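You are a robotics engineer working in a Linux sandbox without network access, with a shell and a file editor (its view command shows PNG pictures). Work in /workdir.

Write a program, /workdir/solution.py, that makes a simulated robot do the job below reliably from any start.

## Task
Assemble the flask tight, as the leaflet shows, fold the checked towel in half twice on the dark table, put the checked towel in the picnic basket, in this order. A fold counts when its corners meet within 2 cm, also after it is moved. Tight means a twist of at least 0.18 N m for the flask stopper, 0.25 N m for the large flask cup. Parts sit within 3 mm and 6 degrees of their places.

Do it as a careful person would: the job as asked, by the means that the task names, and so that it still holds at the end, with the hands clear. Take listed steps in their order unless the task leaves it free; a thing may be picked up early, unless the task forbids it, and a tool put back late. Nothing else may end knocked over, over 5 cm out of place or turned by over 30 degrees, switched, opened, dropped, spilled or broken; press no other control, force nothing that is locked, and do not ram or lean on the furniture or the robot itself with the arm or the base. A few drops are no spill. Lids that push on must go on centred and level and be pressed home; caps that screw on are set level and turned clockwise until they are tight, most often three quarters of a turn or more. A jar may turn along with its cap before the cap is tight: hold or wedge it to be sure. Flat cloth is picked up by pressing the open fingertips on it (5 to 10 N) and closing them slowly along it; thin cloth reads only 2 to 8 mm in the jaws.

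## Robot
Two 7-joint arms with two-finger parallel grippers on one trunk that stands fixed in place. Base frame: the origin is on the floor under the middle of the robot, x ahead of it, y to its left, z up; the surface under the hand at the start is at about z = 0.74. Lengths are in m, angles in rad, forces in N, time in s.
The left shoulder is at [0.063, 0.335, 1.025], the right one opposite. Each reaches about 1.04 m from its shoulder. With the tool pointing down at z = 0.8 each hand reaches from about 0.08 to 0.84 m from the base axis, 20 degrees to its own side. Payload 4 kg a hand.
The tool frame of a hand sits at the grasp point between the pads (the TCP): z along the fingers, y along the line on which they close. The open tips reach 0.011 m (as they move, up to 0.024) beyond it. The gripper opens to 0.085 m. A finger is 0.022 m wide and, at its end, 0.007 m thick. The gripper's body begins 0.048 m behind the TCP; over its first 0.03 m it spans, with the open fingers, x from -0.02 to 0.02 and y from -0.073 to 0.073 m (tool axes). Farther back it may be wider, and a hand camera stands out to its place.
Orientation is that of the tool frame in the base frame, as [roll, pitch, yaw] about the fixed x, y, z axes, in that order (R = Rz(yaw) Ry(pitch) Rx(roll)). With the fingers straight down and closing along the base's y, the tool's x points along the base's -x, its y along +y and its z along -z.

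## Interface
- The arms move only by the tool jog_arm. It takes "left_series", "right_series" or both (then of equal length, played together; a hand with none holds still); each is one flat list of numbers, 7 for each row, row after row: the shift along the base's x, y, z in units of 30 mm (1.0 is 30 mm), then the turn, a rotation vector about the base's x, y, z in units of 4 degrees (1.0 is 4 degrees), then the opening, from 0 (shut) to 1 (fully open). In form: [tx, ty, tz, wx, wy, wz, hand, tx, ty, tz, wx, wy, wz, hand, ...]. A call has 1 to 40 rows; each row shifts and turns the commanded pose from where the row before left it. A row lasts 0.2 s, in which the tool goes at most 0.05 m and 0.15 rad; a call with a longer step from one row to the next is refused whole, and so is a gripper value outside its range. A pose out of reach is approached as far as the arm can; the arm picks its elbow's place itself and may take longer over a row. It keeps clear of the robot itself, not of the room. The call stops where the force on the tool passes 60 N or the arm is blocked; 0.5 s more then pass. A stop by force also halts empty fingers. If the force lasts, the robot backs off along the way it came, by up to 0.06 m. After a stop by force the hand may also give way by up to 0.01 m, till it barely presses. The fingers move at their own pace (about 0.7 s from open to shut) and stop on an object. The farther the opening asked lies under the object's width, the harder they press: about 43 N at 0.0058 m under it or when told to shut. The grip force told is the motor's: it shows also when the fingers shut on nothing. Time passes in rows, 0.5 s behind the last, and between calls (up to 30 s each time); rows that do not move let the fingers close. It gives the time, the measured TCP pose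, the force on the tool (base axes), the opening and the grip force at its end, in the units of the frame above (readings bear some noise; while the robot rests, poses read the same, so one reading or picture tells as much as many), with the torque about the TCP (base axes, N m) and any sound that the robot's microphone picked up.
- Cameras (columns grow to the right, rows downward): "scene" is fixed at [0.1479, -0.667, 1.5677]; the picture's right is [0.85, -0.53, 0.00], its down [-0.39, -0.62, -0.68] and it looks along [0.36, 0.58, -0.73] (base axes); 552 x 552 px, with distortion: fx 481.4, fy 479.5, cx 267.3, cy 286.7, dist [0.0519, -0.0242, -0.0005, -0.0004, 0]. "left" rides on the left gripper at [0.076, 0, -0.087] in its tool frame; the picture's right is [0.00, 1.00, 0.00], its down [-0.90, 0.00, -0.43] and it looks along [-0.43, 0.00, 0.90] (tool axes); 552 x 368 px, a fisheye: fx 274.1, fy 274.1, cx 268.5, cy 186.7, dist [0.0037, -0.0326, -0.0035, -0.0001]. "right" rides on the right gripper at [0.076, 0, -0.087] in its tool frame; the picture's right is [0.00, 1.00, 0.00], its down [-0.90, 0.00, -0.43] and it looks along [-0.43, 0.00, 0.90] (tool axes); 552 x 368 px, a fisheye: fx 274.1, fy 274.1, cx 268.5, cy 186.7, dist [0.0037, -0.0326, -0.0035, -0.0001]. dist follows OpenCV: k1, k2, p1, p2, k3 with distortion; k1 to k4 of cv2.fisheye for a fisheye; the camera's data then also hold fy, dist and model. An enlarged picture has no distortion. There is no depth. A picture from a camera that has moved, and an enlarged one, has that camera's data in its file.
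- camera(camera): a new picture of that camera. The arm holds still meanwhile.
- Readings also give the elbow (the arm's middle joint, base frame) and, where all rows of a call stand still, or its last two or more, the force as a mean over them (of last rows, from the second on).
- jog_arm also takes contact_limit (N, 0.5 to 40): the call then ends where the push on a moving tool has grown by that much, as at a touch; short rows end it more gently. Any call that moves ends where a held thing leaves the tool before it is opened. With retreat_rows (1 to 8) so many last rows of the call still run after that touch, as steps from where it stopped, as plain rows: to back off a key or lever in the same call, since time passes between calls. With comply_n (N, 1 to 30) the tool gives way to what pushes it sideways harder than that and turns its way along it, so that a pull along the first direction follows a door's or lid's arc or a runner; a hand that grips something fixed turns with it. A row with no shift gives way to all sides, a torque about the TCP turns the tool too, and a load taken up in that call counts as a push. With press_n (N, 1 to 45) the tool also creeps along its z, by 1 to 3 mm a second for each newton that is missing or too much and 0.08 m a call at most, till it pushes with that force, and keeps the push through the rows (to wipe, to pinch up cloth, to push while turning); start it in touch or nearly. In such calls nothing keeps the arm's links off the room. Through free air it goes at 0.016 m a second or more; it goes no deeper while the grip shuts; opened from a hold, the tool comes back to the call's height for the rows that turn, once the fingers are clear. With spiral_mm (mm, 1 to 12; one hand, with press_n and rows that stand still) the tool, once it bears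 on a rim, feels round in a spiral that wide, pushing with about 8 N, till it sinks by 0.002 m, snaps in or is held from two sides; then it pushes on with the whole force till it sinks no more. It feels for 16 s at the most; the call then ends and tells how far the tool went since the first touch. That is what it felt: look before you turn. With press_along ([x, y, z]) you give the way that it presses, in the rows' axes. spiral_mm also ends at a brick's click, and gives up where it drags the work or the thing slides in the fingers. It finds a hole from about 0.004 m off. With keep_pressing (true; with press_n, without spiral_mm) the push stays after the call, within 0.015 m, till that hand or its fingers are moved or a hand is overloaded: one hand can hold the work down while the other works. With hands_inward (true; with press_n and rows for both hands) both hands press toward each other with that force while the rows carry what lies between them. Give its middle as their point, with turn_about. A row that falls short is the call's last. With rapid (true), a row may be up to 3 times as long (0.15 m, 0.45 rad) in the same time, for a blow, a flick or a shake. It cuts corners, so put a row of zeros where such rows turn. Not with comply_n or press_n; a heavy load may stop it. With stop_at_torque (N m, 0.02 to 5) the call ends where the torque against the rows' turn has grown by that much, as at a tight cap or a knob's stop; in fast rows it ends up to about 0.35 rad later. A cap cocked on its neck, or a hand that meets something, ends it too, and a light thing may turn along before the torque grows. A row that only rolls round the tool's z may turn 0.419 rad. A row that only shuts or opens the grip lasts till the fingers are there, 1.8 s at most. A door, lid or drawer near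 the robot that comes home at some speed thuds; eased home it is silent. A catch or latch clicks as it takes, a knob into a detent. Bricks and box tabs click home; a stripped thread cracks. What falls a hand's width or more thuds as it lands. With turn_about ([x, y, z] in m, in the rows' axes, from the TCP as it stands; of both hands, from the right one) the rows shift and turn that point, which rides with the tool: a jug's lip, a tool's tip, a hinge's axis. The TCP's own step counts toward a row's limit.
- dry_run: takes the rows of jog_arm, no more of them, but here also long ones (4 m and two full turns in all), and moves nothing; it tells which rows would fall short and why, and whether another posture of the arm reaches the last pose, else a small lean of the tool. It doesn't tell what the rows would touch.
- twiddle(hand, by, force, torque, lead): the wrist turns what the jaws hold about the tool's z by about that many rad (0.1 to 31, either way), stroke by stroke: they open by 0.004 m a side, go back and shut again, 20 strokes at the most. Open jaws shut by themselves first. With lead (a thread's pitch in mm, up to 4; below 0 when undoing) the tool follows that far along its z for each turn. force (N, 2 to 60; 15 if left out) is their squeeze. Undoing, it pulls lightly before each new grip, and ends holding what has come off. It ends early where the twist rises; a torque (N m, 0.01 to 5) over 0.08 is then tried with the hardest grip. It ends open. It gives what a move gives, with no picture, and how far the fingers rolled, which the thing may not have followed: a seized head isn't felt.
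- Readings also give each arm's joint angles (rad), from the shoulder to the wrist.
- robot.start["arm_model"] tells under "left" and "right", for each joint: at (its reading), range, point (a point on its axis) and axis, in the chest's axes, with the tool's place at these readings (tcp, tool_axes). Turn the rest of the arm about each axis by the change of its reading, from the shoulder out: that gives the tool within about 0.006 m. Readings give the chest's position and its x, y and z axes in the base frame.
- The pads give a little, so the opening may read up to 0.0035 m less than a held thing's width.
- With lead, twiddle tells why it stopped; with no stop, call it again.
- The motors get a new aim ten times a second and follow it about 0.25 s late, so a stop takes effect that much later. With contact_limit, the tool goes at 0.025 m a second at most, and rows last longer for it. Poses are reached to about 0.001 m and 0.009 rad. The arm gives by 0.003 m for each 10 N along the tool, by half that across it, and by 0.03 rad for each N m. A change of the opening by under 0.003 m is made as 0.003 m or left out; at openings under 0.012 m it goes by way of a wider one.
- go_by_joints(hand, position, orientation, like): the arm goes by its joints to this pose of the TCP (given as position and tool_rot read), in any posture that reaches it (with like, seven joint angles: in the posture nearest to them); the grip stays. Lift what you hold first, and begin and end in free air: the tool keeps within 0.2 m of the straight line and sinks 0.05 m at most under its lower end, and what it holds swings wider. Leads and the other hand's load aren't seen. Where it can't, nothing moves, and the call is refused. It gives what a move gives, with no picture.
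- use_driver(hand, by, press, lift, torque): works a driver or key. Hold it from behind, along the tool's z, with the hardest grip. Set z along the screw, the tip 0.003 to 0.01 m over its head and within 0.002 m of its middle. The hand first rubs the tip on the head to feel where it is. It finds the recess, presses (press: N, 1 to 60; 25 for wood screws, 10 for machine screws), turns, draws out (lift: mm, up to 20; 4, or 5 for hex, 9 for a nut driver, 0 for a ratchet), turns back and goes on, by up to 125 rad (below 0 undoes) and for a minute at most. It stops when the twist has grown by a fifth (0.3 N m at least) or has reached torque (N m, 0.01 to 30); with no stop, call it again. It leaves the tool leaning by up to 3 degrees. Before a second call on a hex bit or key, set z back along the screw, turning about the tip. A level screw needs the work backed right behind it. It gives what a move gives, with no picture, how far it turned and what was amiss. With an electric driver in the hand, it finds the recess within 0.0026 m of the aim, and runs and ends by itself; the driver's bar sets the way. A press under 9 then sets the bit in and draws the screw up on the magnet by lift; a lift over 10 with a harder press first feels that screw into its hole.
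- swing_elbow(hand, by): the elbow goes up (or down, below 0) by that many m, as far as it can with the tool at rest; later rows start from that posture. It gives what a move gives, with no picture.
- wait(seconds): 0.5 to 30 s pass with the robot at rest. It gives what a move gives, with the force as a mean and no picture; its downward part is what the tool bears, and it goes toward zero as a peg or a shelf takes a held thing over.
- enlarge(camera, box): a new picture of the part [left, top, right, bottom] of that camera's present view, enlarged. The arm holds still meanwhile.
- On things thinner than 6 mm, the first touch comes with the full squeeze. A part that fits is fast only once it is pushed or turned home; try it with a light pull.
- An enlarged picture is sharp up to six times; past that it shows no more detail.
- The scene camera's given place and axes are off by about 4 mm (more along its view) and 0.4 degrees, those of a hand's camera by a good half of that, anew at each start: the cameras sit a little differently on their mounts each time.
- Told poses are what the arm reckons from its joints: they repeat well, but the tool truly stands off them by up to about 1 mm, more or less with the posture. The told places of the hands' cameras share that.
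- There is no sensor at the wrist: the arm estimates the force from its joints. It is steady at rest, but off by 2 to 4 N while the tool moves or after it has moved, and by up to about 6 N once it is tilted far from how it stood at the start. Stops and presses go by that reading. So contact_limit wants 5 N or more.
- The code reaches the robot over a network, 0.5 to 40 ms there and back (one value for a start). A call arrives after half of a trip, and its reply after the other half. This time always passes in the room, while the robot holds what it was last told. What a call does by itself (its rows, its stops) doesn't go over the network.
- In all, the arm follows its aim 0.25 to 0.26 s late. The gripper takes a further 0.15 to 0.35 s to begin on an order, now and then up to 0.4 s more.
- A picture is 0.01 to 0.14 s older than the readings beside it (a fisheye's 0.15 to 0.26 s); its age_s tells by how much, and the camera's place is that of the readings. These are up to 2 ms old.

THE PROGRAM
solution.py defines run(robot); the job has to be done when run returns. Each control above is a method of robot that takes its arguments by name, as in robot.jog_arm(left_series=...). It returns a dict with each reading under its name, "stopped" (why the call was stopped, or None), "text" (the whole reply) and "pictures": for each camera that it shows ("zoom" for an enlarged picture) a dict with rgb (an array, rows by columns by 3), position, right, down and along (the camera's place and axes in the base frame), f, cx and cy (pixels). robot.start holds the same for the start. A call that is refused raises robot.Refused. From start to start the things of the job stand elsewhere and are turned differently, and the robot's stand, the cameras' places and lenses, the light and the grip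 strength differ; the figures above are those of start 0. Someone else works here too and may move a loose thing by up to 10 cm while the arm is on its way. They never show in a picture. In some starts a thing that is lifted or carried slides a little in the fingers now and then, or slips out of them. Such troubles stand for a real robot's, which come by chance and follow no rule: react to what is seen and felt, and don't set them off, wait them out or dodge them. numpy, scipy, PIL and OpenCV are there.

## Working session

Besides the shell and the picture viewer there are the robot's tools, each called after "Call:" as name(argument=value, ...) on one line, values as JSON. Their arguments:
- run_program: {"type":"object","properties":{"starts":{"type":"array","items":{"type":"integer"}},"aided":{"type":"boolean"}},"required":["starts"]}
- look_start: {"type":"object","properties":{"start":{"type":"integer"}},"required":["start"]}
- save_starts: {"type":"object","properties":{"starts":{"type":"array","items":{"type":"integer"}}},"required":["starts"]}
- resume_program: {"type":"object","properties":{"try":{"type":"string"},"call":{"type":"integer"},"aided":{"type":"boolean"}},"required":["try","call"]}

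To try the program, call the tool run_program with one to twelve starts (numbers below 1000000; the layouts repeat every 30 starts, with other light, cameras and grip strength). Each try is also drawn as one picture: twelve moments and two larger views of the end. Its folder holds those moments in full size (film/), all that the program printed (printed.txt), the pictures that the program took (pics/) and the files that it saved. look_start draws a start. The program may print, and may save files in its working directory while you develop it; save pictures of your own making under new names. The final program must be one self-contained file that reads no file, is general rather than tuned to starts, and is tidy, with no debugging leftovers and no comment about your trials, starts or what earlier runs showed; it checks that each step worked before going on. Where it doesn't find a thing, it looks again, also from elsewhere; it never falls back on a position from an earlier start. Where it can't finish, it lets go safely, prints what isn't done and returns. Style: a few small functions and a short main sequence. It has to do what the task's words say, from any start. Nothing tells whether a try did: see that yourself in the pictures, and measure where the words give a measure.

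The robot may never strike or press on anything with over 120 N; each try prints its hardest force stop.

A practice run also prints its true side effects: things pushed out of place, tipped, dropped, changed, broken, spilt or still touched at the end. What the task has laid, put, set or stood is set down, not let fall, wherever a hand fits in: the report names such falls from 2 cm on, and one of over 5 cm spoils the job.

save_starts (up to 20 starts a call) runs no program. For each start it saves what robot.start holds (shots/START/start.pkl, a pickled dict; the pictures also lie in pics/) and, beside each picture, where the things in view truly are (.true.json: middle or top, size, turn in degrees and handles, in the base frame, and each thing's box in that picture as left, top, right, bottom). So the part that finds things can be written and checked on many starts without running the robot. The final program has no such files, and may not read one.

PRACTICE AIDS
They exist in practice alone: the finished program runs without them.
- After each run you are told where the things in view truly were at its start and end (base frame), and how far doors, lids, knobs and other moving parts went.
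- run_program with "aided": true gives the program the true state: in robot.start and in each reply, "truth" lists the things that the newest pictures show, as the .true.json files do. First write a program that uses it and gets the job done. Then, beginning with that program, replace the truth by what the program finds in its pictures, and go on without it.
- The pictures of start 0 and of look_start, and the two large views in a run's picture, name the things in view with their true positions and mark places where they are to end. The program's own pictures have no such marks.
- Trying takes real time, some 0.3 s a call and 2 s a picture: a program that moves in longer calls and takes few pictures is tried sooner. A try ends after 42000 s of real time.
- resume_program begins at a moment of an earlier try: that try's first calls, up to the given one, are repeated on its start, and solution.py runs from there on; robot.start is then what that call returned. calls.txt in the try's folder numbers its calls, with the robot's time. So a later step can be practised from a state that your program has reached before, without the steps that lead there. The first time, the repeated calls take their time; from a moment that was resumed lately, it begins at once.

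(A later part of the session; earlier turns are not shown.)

```bash
cd /workdir; wc -l src/*.py dev/*.py; cat mk.sh; cat src/a_core.py src/b_see.py
```

```text
   273 src/a_core.py
   242 src/b_see.py
   233 src/c_table.py
   489 src/d_flask.py
   480 src/e_cloth.py
   420 src/f_towel.py
    92 src/g_main.py
    19 dev/astride.py
    28 dev/att.py
    12 dev/big.py
    13 dev/brief.py
    24 dev/cam.py
    10 dev/cand.py
    18 dev/choose.py
    98 dev/cloth.py
     4 dev/common.py
    21 dev/dbg.py
    20 dev/dscan.py
    13 dev/flow.py
    11 dev/k.py
    14 dev/lay2.py
    17 dev/layers.py
     1 dev/layouts.py
    31 dev/lib0.py
    14 dev/lv.py
    32 dev/met.py
    74 dev/mock.py
    13 dev/mont.py
    19 dev/names.py
   185 dev/old_c_055.py
   170 dev/old_cloth.py
   336 dev/old_d_055.py
   278 dev/old_e_054.py
   317 dev/old_e_058.py
   326 dev/old_e_069.py
   338 dev/old_e_074.py
   368 dev/old_e_080.py
   455 dev/old_e_083.py
   157 dev/old_e_towel.py
   296 dev/old_e_unpinch.py
   161 dev/old_f_054.py
   185 dev/old_f_058.py
   215 dev/old_f_069.py
   295 dev/old_f_074.py
   354 dev/old_f_080.py
   403 dev/old_f_083.py
   147 dev/old_f_centre2.py
   153 dev/old_f_clamp.py
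   162 dev/old_f_flip.py
   162 dev/old_f_flip2.py
   186 dev/old_f_foldback.py
   163 dev/old_f_ridge.py
   172 dev/old_f_tablead.py
    85 dev/old_g_074.py
    85 dev/old_g_080.py
     9 dev/post1.py
    12 dev/pre1.py
     7 dev/r36.py
     6 dev/r37.py
    10 dev/re_outline.py
    15 dev/rect.py
    13 dev/seq.py
     9 dev/sheet.py
    23 dev/shots.py
    18 dev/sights.py
    13 dev/signed.py
  2092 dev/solution_078.py
     4 dev/sub.py
    31 dev/sv.py
    13 dev/t1.py
    12 dev/t10.py
    11 dev/t11.py
    14 dev/t2.py
    23 dev/t3.py
    28 dev/t4.py
    13 dev/t5.py
    12 dev/t6.py
    11 dev/t7.py
    19 dev/t8.py
    18 dev/t9.py
    17 dev/tab.py
    17 dev/tables.py
     1 dev/var.py
    58 dev/x1.py
    26 dev/x10.py
     7 dev/x11.py
     6 dev/x12.py
    19 dev/x13.py
    11 dev/x14.py
    14 dev/x15.py
     8 dev/x16.py
     2 dev/x17.py
    33 dev/x18.py
    17 dev/x19.py
    10 dev/x2.py
    45 dev/x20.py
    16 dev/x21.py
    14 dev/x22.py
    38 dev/x23.py
    20 dev/x24.py
    15 dev/x25.py
    18 dev/x26.py
    21 dev/x27.py
    36 dev/x28.py
    16 dev/x29.py
    10 dev/x3.py
     7 dev/x30.py
    17 dev/x31.py
     3 dev/x32.py
   118 dev/x33.py
     9 dev/x34.py
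    47 dev/x35.py
    31 dev/x36.py
    39 dev/x37.py
    10 dev/x4.py
     4 dev/x5.py
    27 dev/x6.py
    20 dev/x7.py
    16 dev/x8.py
     8 dev/x9.py
 12176 total
#!/bin/sh
cat src/*.py dev/dbg.py "$@" > solution.py && python3 -m py_compile solution.py
"""Assemble the tea flask, fold the checked towel twice and lay it in the picnic basket."""
from collections import namedtuple
from contextlib import suppress

import cv2
import numpy as np
from scipy import ndimage, optimize
from scipy.spatial.transform import Rotation

TABLE = 0.74                                # height of the table top
STAND = 0.16                                # how far the robot's own stand reaches ahead
JAWS = 0.085                                # widest opening
LENS = np.array([0.076, 0.0, -0.087])       # hand camera in the tool frame
PALM = 0.047                                # from the TCP back to the gripper's body
UPPER, FORE = 0.421, 0.314                  # lengths of upper arm and forearm
UP = np.array([0.0, 0.0, 1.0])
FLIP = np.diag([1.0, -1.0, -1.0])


class Failure(Exception):
    """A step could not be done."""


class Mishap(Failure):
    """A step went wrong, but is worth another try."""


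# ---------------------------------------------------------------- geometry

def at(xy, height):
    """The point that lies so high above the table."""
    return np.array([xy[0], xy[1], TABLE + height])


def heading(angle):
    return np.array([np.cos(angle), np.sin(angle)])


def bearing(vector):
    return np.arctan2(vector[1], vector[0])


def wrap(angle):
    return (angle + np.pi) % (2 * np.pi) - np.pi


def length(vector):
    return np.linalg.norm(vector, axis=-1)


def unit(vector):
    return vector / length(vector)


def slant(ray):
    """How far a ray runs along x and y for each unit that it rises."""
    return ray[:2] / ray[2]


def tool_axes(attitude):
    """Tool frame for (yaw, pitch, roll). At zero it points down with its camera on the +x side;
    pitch swings the fingertips toward the camera's side, roll swings them to the left of it."""
    yaw, pitch, roll = attitude
    return Rotation.from_euler("ZYX", [yaw, -pitch, roll]).as_matrix() @ FLIP


def tip_reach(width):
    """How far the fingertips stand beyond the TCP at this opening."""
    return np.sqrt(0.0575 ** 2 - (width / 2 - 0.0052) ** 2) - 0.0333


# ---------------------------------------------------------------- arms

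class Arm:
    """One arm with its gripper and camera; both arms share one dict of readings."""

    def __init__(self, robot, side, readings):
        self.robot, self.side, self.readings = robot, side, readings
        self.winding = -1 if side == "left" else 1
        self.shoulder = np.array([0.06, -0.33 * self.winding, 1.025])
        self.width = min(self.opening, JAWS)
        self.lens_error = np.zeros(3)
        self.load = self.wood = None
        self.lens = self.picture()
        self.lens_axes = {name: self.axes.T @ self.lens[name] for name in ("right", "down", "along")}
        self.resync()

    def read(self, name):
        return np.array(self.readings[f"{self.side}_{name}"])

    @property
    def position(self):
        return self.read("position")

    @property
    def axes(self):
        return Rotation.from_euler("xyz", self.read("tool_rot")).as_matrix()

    @property
    def opening(self):
        return float(self.read("opening"))

    @property
    def clock(self):
        return self.readings["clock"]

    def call(self, control, **arguments):
        try:
            reply = getattr(self.robot, control)(**arguments)
        except self.robot.Refused as refusal:
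            log("REFUSED", control, str(refusal)[:200])
            raise Mishap(f"{control} was refused: {refusal}") from refusal
        self.readings.update(reply)
        return reply

    def resync(self):
        """Take the measured pose as the commanded one, with the yaw wound as the last joint is."""
        yaw, pitch, roll = Rotation.from_matrix(self.axes @ FLIP).as_euler("ZYX")
        wrist = self.position - 0.31 * self.axes[:, 2]
        wound = bearing(wrist - self.read("elbow")) + self.winding * self.read("joint angles")[6]
        self.aim = self.position
        self.attitude = np.array([wound + wrap(yaw - wound), -pitch, roll])

    def posture(self, position, attitude, margin=0.0):
        """The joint angles for a pose with the elbow straight up, or None if it is too near or too far."""
        axes = tool_axes(attitude)
        span = position - 0.31 * axes[:, 2] - self.shoulder
        reach = length(span)
        if not 0.245 + margin < reach < 0.735 - margin:
            return None
        lean = np.arccos(span[2] / reach) - np.arccos((reach ** 2 + UPPER ** 2 - FORE ** 2) / (2 * UPPER * reach))
        bend = np.arccos((reach ** 2 - UPPER ** 2 - FORE ** 2) / (2 * UPPER * FORE))
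        forearm = Rotation.from_euler("ZY", [bearing(span), lean + bend])
        roll, flex, spin = (forearm.inv() * Rotation.from_matrix(axes @ np.diag([-1, -1, 1]))).as_euler("ZYZ")
        if abs(roll) > np.pi / 2:
            roll, flex, spin = wrap(roll + np.pi), -flex, wrap(spin + np.pi)
        return np.array([bearing(span) * self.winding, lean, 0, bend, -roll * self.winding, flex, -spin * self.winding])

    def reaches(self, position, attitude, margin=0.015):
        """Whether the arm gets to this pose with some play left in its joints."""
        joints = self.posture(position, attitude, margin)
        return joints is not None and abs(joints[5]) < 1.95 and abs(attitude[0] - joints[0] * self.winding) < 2.7

    def swing(self, position, attitude):
        """Go by the joints to a pose in free air, or just above it, ending with the elbow up; True if that worked."""
        for goal in (position + rise * UP for rise in (0, 0.02, 0.04) if self.reaches(position + rise * UP, attitude, 0)):
            try:
                reply = self.call("go_by_joints", hand=self.side, position=goal.tolist(), like=self.posture(goal, attitude).tolist(),
                                  orientation=Rotation.from_matrix(tool_axes(attitude)).as_euler("xyz").tolist())
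            except Mishap:
                continue
            self.aim, self.attitude = goal, np.array(attitude)
            if reply["stopped"]:
                self.resync()
            return not reply["stopped"]
        return False

    def rows(self, poses, widths=None):
        """Rows of jog_arm that lead through these (position, attitude) poses."""
        rows, here, axes = [], self.aim, tool_axes(self.attitude)
        for (position, attitude), width in zip(poses, widths or [self.width] * len(poses)):
            turned = tool_axes(attitude)
            turn = Rotation.from_matrix(turned @ axes.T).as_rotvec(degrees=True)
            rows += [*(position - here) / 0.03, *turn / 4, width / JAWS]
            here, axes = position, turned
        return [float(value) for value in rows]

    def line(self, position=None, attitude=None, step=0.04, count=None, start=None):
        """Evenly spaced poses from the present (or the given) pose to another."""
        here, held = start or (self.aim, self.attitude)
        position = here if position is None else np.asarray(position, float)
        attitude = held if attitude is None else np.asarray(attitude, float)
        count = count or int(max(length(position - here) / step, np.abs(attitude - held).sum() / 0.14)) + 1
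        return [(here + (position - here) * k / count, held + (attitude - held) * k / count)
                for k in range(1, count + 1)]

    def go(self, position=None, attitude=None, step=0.04, pause=0, **options):
        poses = self.line(position, attitude, step)
        return play({self: poses + poses[-1:] * pause}, **options)

    def grip(self, width):
        self.width = float(np.clip(width, 0, JAWS))
        return self.go()

    def settle(self, position, attitude):
        """Go to a pose and trim away what the joints' friction leaves over."""
        self.go(position, attitude, pause=1)
        for _ in range(4):
            miss = position - self.position
            lean = Rotation.from_matrix(tool_axes(attitude) @ self.axes.T).as_rotvec()
            if length(miss[:2]) < 0.0004 and length(lean[:2]) < 0.005:
                break
            row = [*0.7 * miss / 0.03, *0.5 * np.degrees(lean) / 4, self.width / JAWS]
            self.call("jog_arm", **{f"{self.side}_series": [float(value) for value in row]})

    def corrected(self, view):
        return dict(view, position=view["position"] - self.axes @ self.lens_error)

    def picture(self):
        return self.corrected(self.call("camera", camera=self.side)["pictures"][self.side])

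    def close_up(self, centre, radius):
        """An enlarged picture of the level disc around this point."""
        camera = dict(self.lens, position=self.position + self.axes @ LENS,
                      **{name: self.axes @ axis for name, axis in self.lens_axes.items()})
        outline = project(camera, centre + radius * SPOKES)
        box = np.clip([outline.min(0), outline.max(0)], 0, camera["rgb"].shape[1::-1]).ravel()
        return self.corrected(self.call("enlarge", camera=self.side, box=[int(v) for v in box])["pictures"]["zoom"])


def play(paths, **options):
    """Move one arm or both through their poses; True if all of them were reached."""
    count = max(map(len, paths.values()))
    paths = {arm: poses + poses[-1:] * (count - len(poses)) for arm, poses in paths.items()}
    for first in range(0, count, 40):
        part = {arm: poses[first:first + 40] for arm, poses in paths.items()}
        series = {f"{arm.side}_series": arm.rows(poses) for arm, poses in part.items()}
        reply = next(iter(paths)).call("jog_arm", **series, **options)
        arrived = not reply["stopped"] and "out of reach" not in reply["text"]
        for arm, poses in part.items():
            arm.aim, arm.attitude = poses[-1]
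            if not arrived or "press_n" in options:
                arm.resync()
        if not arrived:
            return False
    return True


# ---------------------------------------------------------------- pictures

SPOKES = np.array([[*heading(angle), 0] for angle in np.linspace(0, 2 * np.pi, 72, endpoint=False)])


def project(camera, points):
    """Pixel (column, row) of base-frame points."""
    offset = np.asarray(points) - camera["position"]
    x, y, z = (offset @ camera[name] for name in ("right", "down", "along"))
    if camera.get("model") == "fisheye":
        off_axis = np.hypot(x, y) + 1e-9
        angle = np.arctan2(off_axis, z)
        scale = angle * np.polyval([*camera["dist"][::-1], 1], angle ** 2) / off_axis
    else:
        scale = 1 / np.maximum(z, 1e-6)
    return np.stack([camera["cx"] + camera["f"] * x * scale,
                     camera["cy"] + camera.get("fy", camera["f"]) * y * scale], -1)


def sample(camera, points, image=None):
    """What the picture (or an image of the same view) shows at a 2-d array of points."""
    image = camera["rgb"] if image is None else image
    pixels = project(camera, points).astype(np.float32)
    return cv2.remap(image.astype(np.float32), pixels, None, cv2.INTER_LINEAR, borderMode=cv2.BORDER_REPLICATE)


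def rim_contrast(camera, centre, radii):
    """For each radius, how strongly the colour changes across that circle, all the way round."""
    polar = np.sqrt(sample(camera, centre + SPOKES[:, None] * radii[:, None]))
    return length(np.gradient(cv2.GaussianBlur(polar, (7, 1), 1.3), axis=1).mean(0))


def fit_rims(camera, guess, rims, span=0.006):
    """Centre of the level concentric rims near the guess, and how clear they are."""
    def contrast(shift, pitch):
        radii = np.arange(min(rims) - 0.0012, max(rims) + 0.0012, pitch)
        profile = rim_contrast(camera, guess + np.append(shift, 0) / 1000, radii)
        return sum(profile[np.abs(radii - rim) < 0.0007].max() for rim in rims)

    steps = np.arange(-span, span + 1e-6, 0.001) * 1000
    rough = max((np.array([x, y]) for x in steps for y in steps), key=lambda shift: contrast(shift, 0.0004))
    simplex = rough + [[0, 0], [0.5, 0], [0, 0.5]]
    best = optimize.minimize(lambda shift: -contrast(shift, 0.0001), rough, method="Nelder-Mead",
                             options={"initial_simplex": simplex, "xatol": 0.02, "fatol": 1e-3})
    return guess + np.append(best.x, 0) / 1000, -best.fun


def in_view(camera, points):
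    """Which points a hand camera sees past its open fingers."""
    column, row = np.moveaxis(project(camera, points), -1, 0)
    u, v = (column - camera["cx"]) / camera["f"], (row - camera["cy"]) / camera["f"]
    return (np.hypot(u, v) < 0.93) & (row > 1) & (v < 0.5) & ((v < 0.11) | (np.abs(u) < 0.26))


def tones(rgb, wood):
    """Log lightness, redness and blueness, each against the table's colour."""
    red, green, blue = np.moveaxis(np.log((rgb + 4.0) / (wood + 4.0)), -1, 0)
    return np.stack([green, red - green, blue - green], -1).astype(np.float32)


def wood_colour(camera):
    """The table's colour in this picture."""
    pixels = camera["rgb"][::3, ::3].reshape(-1, 3).astype(float) + 1
    red, green, blue = pixels.T
    brown = (red > 1.25 * green) & (red < 1.65 * green) & (green > 1.2 * blue) & (green < 1.7 * blue) & (red > 45)
    return np.median(pixels[brown] if brown.sum() > 200 else pixels, axis=0)


def blend(views, points, feature=lambda image: image):
    """The tones (or a feature of them) at a 2-d array of points, mostly from the pictures that look steeply on them."""
    total, weight = 0, 1e-9
    for view in views:
        rays = view["position"] - points
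        share = (in_view(view, points) * (rays[..., 2] / length(rays)) ** 4)[..., None]
        total += share * feature(tones(sample(view, points), wood_colour(view)))
        weight += share
    return total / weight


def edginess(image):
    """The log strength of the clearest edge near each cell."""
    image = cv2.GaussianBlur(image * np.float32([0.6, 1.5, 1]), (0, 0), 1)
    edges = length(np.concatenate(np.gradient(image, axis=(0, 1)), -1))
    return np.log(cv2.dilate(edges, disc(2)) + 0.005)[..., None]


def annulus(inner, outer, pitch):
    """A filter that takes the mean between two radii."""
    steps = np.arange(-round(outer / pitch) - 1, round(outer / pitch) + 2) * pitch
    radius = np.hypot(*np.meshgrid(steps, steps))
    weights = np.clip(np.minimum(radius - inner, outer - radius) / pitch + 0.5, 0, 1)
    return (weights / weights.sum()).astype(np.float32)


def disc(radius):
    return cv2.getStructuringElement(cv2.MORPH_ELLIPSE, (2 * radius + 1, 2 * radius + 1))


class Grid:
    """Square cells over a stretch of the table; the first index runs along x."""

    def __init__(self, low, high, pitch):
        self.low, self.pitch = np.array(low, float), pitch
        self.xy = np.stack(np.meshgrid(*(np.arange(a, b, pitch) for a, b in zip(low, high)), indexing="ij"), -1)
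        self.shape = self.xy.shape[:2]

    def level(self, height):
        return np.dstack([self.xy, np.full(self.shape, TABLE + height)])

    def places(self, cells):
        """Where these cells lie, given in OpenCV's order."""
        return self.low + cells.reshape(-1, 2)[:, ::-1] * self.pitch

    def lookup(self, values, xy):
        index = np.moveaxis((np.asarray(xy)[..., :2] - self.low) / self.pitch, -1, 0)
        return ndimage.map_coordinates(values, index.reshape(2, -1), order=1, mode="nearest").reshape(index.shape[1:])


def hull(mask):
    """The filled convex hull of a mask."""
    filled = np.zeros(mask.shape, np.uint8)
    if mask.any():
        cv2.fillConvexPoly(filled, cv2.convexHull(cv2.findNonZero(mask.astype(np.uint8))), 1)
    return filled > 0


def blobs(mask):
    """The connected pieces of a mask, largest first."""
    labels, count = ndimage.label(mask)
    sizes = np.bincount(labels.ravel())[1:]
    return [labels == index + 1 for index in np.argsort(-sizes)[:20]] if count else []


def largest(mask):
    if not mask.any():
        raise Mishap("a picture did not show what it should")
    return blobs(mask)[0]


def morph(mask, operation, radius):
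    return cv2.morphologyEx(mask.astype(np.uint8), operation, disc(radius)) > 0


def peaks(grid, score, least, count):
    """The places of the highest separate peaks of a score."""
    cells = np.argwhere((score == ndimage.maximum_filter(score, round(0.04 / grid.pitch))) & (score > least))
    cells = sorted(map(tuple, cells), key=lambda cell: -score[cell])[:count]
    V["scores"] = [score[cell] for cell in cells]
    return [grid.xy[cell] for cell in cells]


# ---------------------------------------------------------------- the flask's parts

# Sizes in m. radius: of the outline; waist: where the pads take it, so far (hold) under its top;
# hole, rim: radii of the top face; tone: that face's colour, as tones() gives it; clear: the least contrast of its rims;
# seat: height of the part's foot in the finished flask; thread: how far it screws down to that.
Part = namedtuple("Part", "name radius waist hold hole rim height tone clear seat thread")
FLASK = Part("tea flask", 0.0303, 0.0234, 0.028, 0.0148, 0.0176, 0.162, (0.55, -0.32, 0.29), 0.27, 0.000, 0)
SLEEVE = Part("cork sleeve", 0.0303, 0.0303, 0.008, 0.0273, 0.0303, 0.060, (0.25, -0.04, -0.05), 0.25, 0.030, 0)
BAND = Part("grip band", 0.0303, 0.0303, 0.010, 0.0273, 0.0303, 0.018, (0.42, -0.08, -0.65), 0.3, 0.090, 0)
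RING = Part("shoulder ring", 0.0282, 0.0282, 0.008, 0.0239, 0.0282, 0.010, (0.15, 0.20, -0.12), 0.3, 0.130, 0)
INFUSER = Part("leaf infuser", 0.0173, 0.0173, 0.005, 0.0109, 0.0173, 0.050, (0.70, -0.31, 0.31), 0.45, 0.120, 0)
SEAL = Part("stopper seal", 0.0174, 0.0174, 0.007, 0.0079, 0.0174, 0.012, (-0.30, 0.65, 0.23), 0.4, 0.167, 0)
STOPPER = Part("flask stopper", 0.0174, 0.0174, 0.011, 0, 0.0172, 0.023, (-0.15, -0.28, 0.29), 0.4, 0.170, 0.006)
SMALL_CUP = Part("small flask cup", 0.0222, 0.0222, 0.020, 0, 0.0219, 0.048, (0.95, -0.32, 0.28), 0.7, 0.150, 0)
LARGE_CUP = Part("large flask cup", 0.0270, 0.0270, 0.020, 0, 0.0267, 0.062, (0.20, -0.65, 0.14), 0.15, 0.140, 0.0045)
PARTS = (SLEEVE, BAND, RING, INFUSER, SEAL, STOPPER, SMALL_CUP, LARGE_CUP)
TWISTS = {STOPPER.name: 0.3, LARGE_CUP.name: 0.4}       # N m; well over what counts as tight
LEAD = 0.003                                # pitch of both threads
TONE_WEIGHTS = np.array([0.4, 1.5, 1.0], np.float32)

# A part that has fallen over. hue: the redness and blueness of its side; light: the range of its lightness;
# profile: (radius, height) from the foot up; grip: the (radius, height) where it is taken;
# tilts: the angles from upright at which it may have come to rest.
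Shape = namedtuple("Shape", "hue light profile grip tilts")
LYING, UPSIDE_DOWN = np.pi / 2, np.pi
SHAPES = {
    FLASK.name: Shape((-0.6, 0.06), (-3, 3), ((0.0295, 0), (0.0295, 0.03), (0.026, 0.03), (0.026, 0.13)),
                      (0.0267, 0.085), (LYING,)),
    SLEEVE.name: Shape((-0.02, -0.15), (-0.8, 3), ((0.0303, 0), (0.0303, 0.06)), (0.0303, 0.03), (LYING,)),
    BAND.name: Shape((-0.06, -0.7), (-0.8, 3), ((0.0303, 0), (0.0303, 0.018)), (0.0303, 0.009), (LYING,)),
    RING.name: Shape((0.22, -0.18), (-0.8, 3), ((0.0282, 0), (0.0282, 0.01)), (0.0282, 0.005), (LYING,)),
    INFUSER.name: Shape((-0.27, 0.23), (-3, 3), ((0.014, 0), (0.014, 0.042), (0.0173, 0.042), (0.0173, 0.05)),
                        (0.0173, 0.044), (LYING - 0.1, UPSIDE_DOWN)),
    SEAL.name: Shape((0.6, 0.2), (-3, 0.3), ((0.0095, 0), (0.0095, 0.005), (0.0174, 0.005), (0.0174, 0.012)),
                     (0.0174, 0.007), (LYING, UPSIDE_DOWN)),
    STOPPER.name: Shape((-0.25, 0.24), (-3, -0.1), ((0.007, 0), (0.007, 0.007), (0.0174, 0.007), (0.0174, 0.023)),
                        (0.0174, 0.015), (0.6, LYING, UPSIDE_DOWN)),
    SMALL_CUP.name: Shape((-0.27, 0.22), (-0.3, 3), ((0.0222, 0), (0.0222, 0.048)), (0.0222, 0.024), (LYING, UPSIDE_DOWN)),
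    LARGE_CUP.name: Shape((-0.6, 0.06), (-3, 3), ((0.027, 0), (0.027, 0.062)), (0.027, 0.031), (LYING, UPSIDE_DOWN))}


def rims_of(part):
    return [radius for radius in (part.hole, part.rim) if radius]


def stray(image, part):
    """How far these tones lie from that of the part's top."""
    return length((image - np.float32(part.tone)) * TONE_WEIGHTS)


def likeness(part, image, pitch):
    """For each cell of a level view in tones, how much it looks like the middle of the part's top."""
    def mean(values, inner, outer):
        return cv2.filter2D(values, -1, annulus(inner, outer, pitch))

    radius = 0.022 if part is FLASK else part.rim
    inner = part.hole + 0.0007 if part.hole else -1
    face = mean(image, inner, radius - 0.0007)
    contrast = [length(face - mean(image, radius + 0.002, radius + 0.006))]
    if part.hole:
        contrast.append(length(face - mean(image, part.hole - 0.005, part.hole - 0.001)))
    contrast = np.minimum(np.mean(contrast, 0), 2 * np.min(contrast, 0)).clip(0, 0.6 if part.hole else 0.3)
    return contrast - 2 * mean(stray(image, part), inner, radius - 0.0007)


def candidates(part, views, on_table):
    """The likeliest places of an upright part in these hand pictures, best first."""
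    grid = Grid((0.2, -0.8), (0.95, 0.85), 0.002)
    total, weight = np.zeros(grid.shape), np.zeros(grid.shape)
    points = grid.level(part.height)
    for view in views:
        row, column = ((view["position"][:2] - grid.low) / grid.pitch).astype(int)
        window = np.s_[max(row - 140, 0):row + 140, max(column - 130, 0):max(column + 130, 1)]
        seen = cv2.erode(in_view(view, points[window]).astype(np.uint8), disc(int(part.radius / grid.pitch)),
                         borderValue=0)
        rays = view["position"] - points[window]
        share = seen * (rays[..., 2] / length(rays)) ** 6
        total[window] += share * likeness(part, tones(sample(view, points[window]), wood_colour(view)), grid.pitch)
        weight[window] += share
    return peaks(grid, np.where((weight > 0.05) & on_table(grid.xy), total / (weight + 1e-9), -9), -0.6, 3)


def hue_share(image, shape):
    """From 0 for the table to 1 where these tones are those of the part's side."""
    ratio = (image[..., 1] + 1j * image[..., 2]) / complex(*shape.hue)
    lit = (shape.light[0] < image[..., 0]) & (image[..., 0] < shape.light[1])
    return np.float32(lit * np.clip(2.2 * (ratio.real - 0.48), 0, 1) * np.clip(3 - 4.5 * np.abs(np.angle(ratio)), 0, 1))


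def extent(part):
    """How far a part reaches from its middle."""
    return np.hypot(part.radius, part.height / 2)


def fallen_candidates(part, views, on_table):
    """The likeliest places of a part that may lie any way up, best first."""
    grid, blur = Grid((0.2, -0.8), (0.95, 0.85), 0.003), extent(part) / 0.006
    share = hue_share(blend(views, grid.level(part.radius)), SHAPES[part.name])
    score = ndimage.gaussian_filter(share, blur) - ndimage.gaussian_filter(share, 2 * blur)
    return peaks(grid, score * on_table(grid.xy), 0.06, 3)


def grip_height(shape, tilt):
    """How high above the table a part's grip lies when it rests at this tilt."""
    return max(radius * np.sin(tilt) - (height - shape.grip[1]) * np.cos(tilt) for radius, height in shape.profile)


def silhouette(lens, grid, shape, grip, tilt, toward):
    """The cells of the table that a part hides from the lens, with its grip at this point and tilted that way."""
    axes = Rotation.from_euler("ZY", [toward, tilt]).as_matrix()
    rays = np.array([grip + (radius * SPOKES + (height - shape.grip[1]) * UP) @ axes.T - lens
                     for radius, height in shape.profile])
    circles = ((lens + rays * (TABLE - lens[2]) / rays[..., 2:])[..., 1::-1] - grid.low[::-1]) / grid.pitch
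    mask = np.zeros(grid.shape, np.uint8)
    for pair in zip(circles, circles[1:]):
        cv2.fillConvexPoly(mask, cv2.convexHull(np.int32(16 * np.vstack(pair))), 1, shift=4)
    return mask > 0


def fit_silhouette(camera, wood, part, xy):
    """(merit, xy of the grip, tilt, toward) for the resting pose near xy that best explains a close-up."""
    shape, lens, play_cells = SHAPES[part.name], camera["position"], max(30, int(700 * extent(part)))
    grid = Grid(xy - 1.3 * extent(part) - 0.035, xy + 1.3 * extent(part) + 0.035, 0.0007)
    share = hue_share(tones(sample(camera, grid.level(0), cv2.blur(camera["rgb"], (3, 3))), wood), shape)
    fits = []
    for tilt in shape.tilts:
        height = grip_height(shape, tilt)
        for toward in [0] if tilt == UPSIDE_DOWN else np.arange(0, 2 * np.pi, 0.0025 / extent(part)):
            grip = xy + (shape.grip[1] - shape.profile[-1][1] / 2) * np.sin(tilt) * heading(toward)
            mask = silhouette(lens, grid, shape, at(grip, height), tilt, toward)[(slice(play_cells, -play_cells),) * 2]
            inner, outer = mask & ~morph(mask, cv2.MORPH_ERODE, 4), morph(mask, cv2.MORPH_DILATE, 4) & ~mask
            response = cv2.matchTemplate(share, np.float32(inner / inner.sum() - outer / outer.sum()), cv2.TM_CCORR)
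            shift = (np.array(cv2.minMaxLoc(response)[3][::-1]) - play_cells) * grid.pitch
            fits.append((response.max(), grip + shift * (1 - height / (lens[2] - TABLE)), tilt, toward))
    V["fits"] = [(round(max(f[0] for f in fits if f[2] == t), 2), round(t, 1)) for t in shape.tilts]
    return max(fits, key=lambda fit: fit[0])
```

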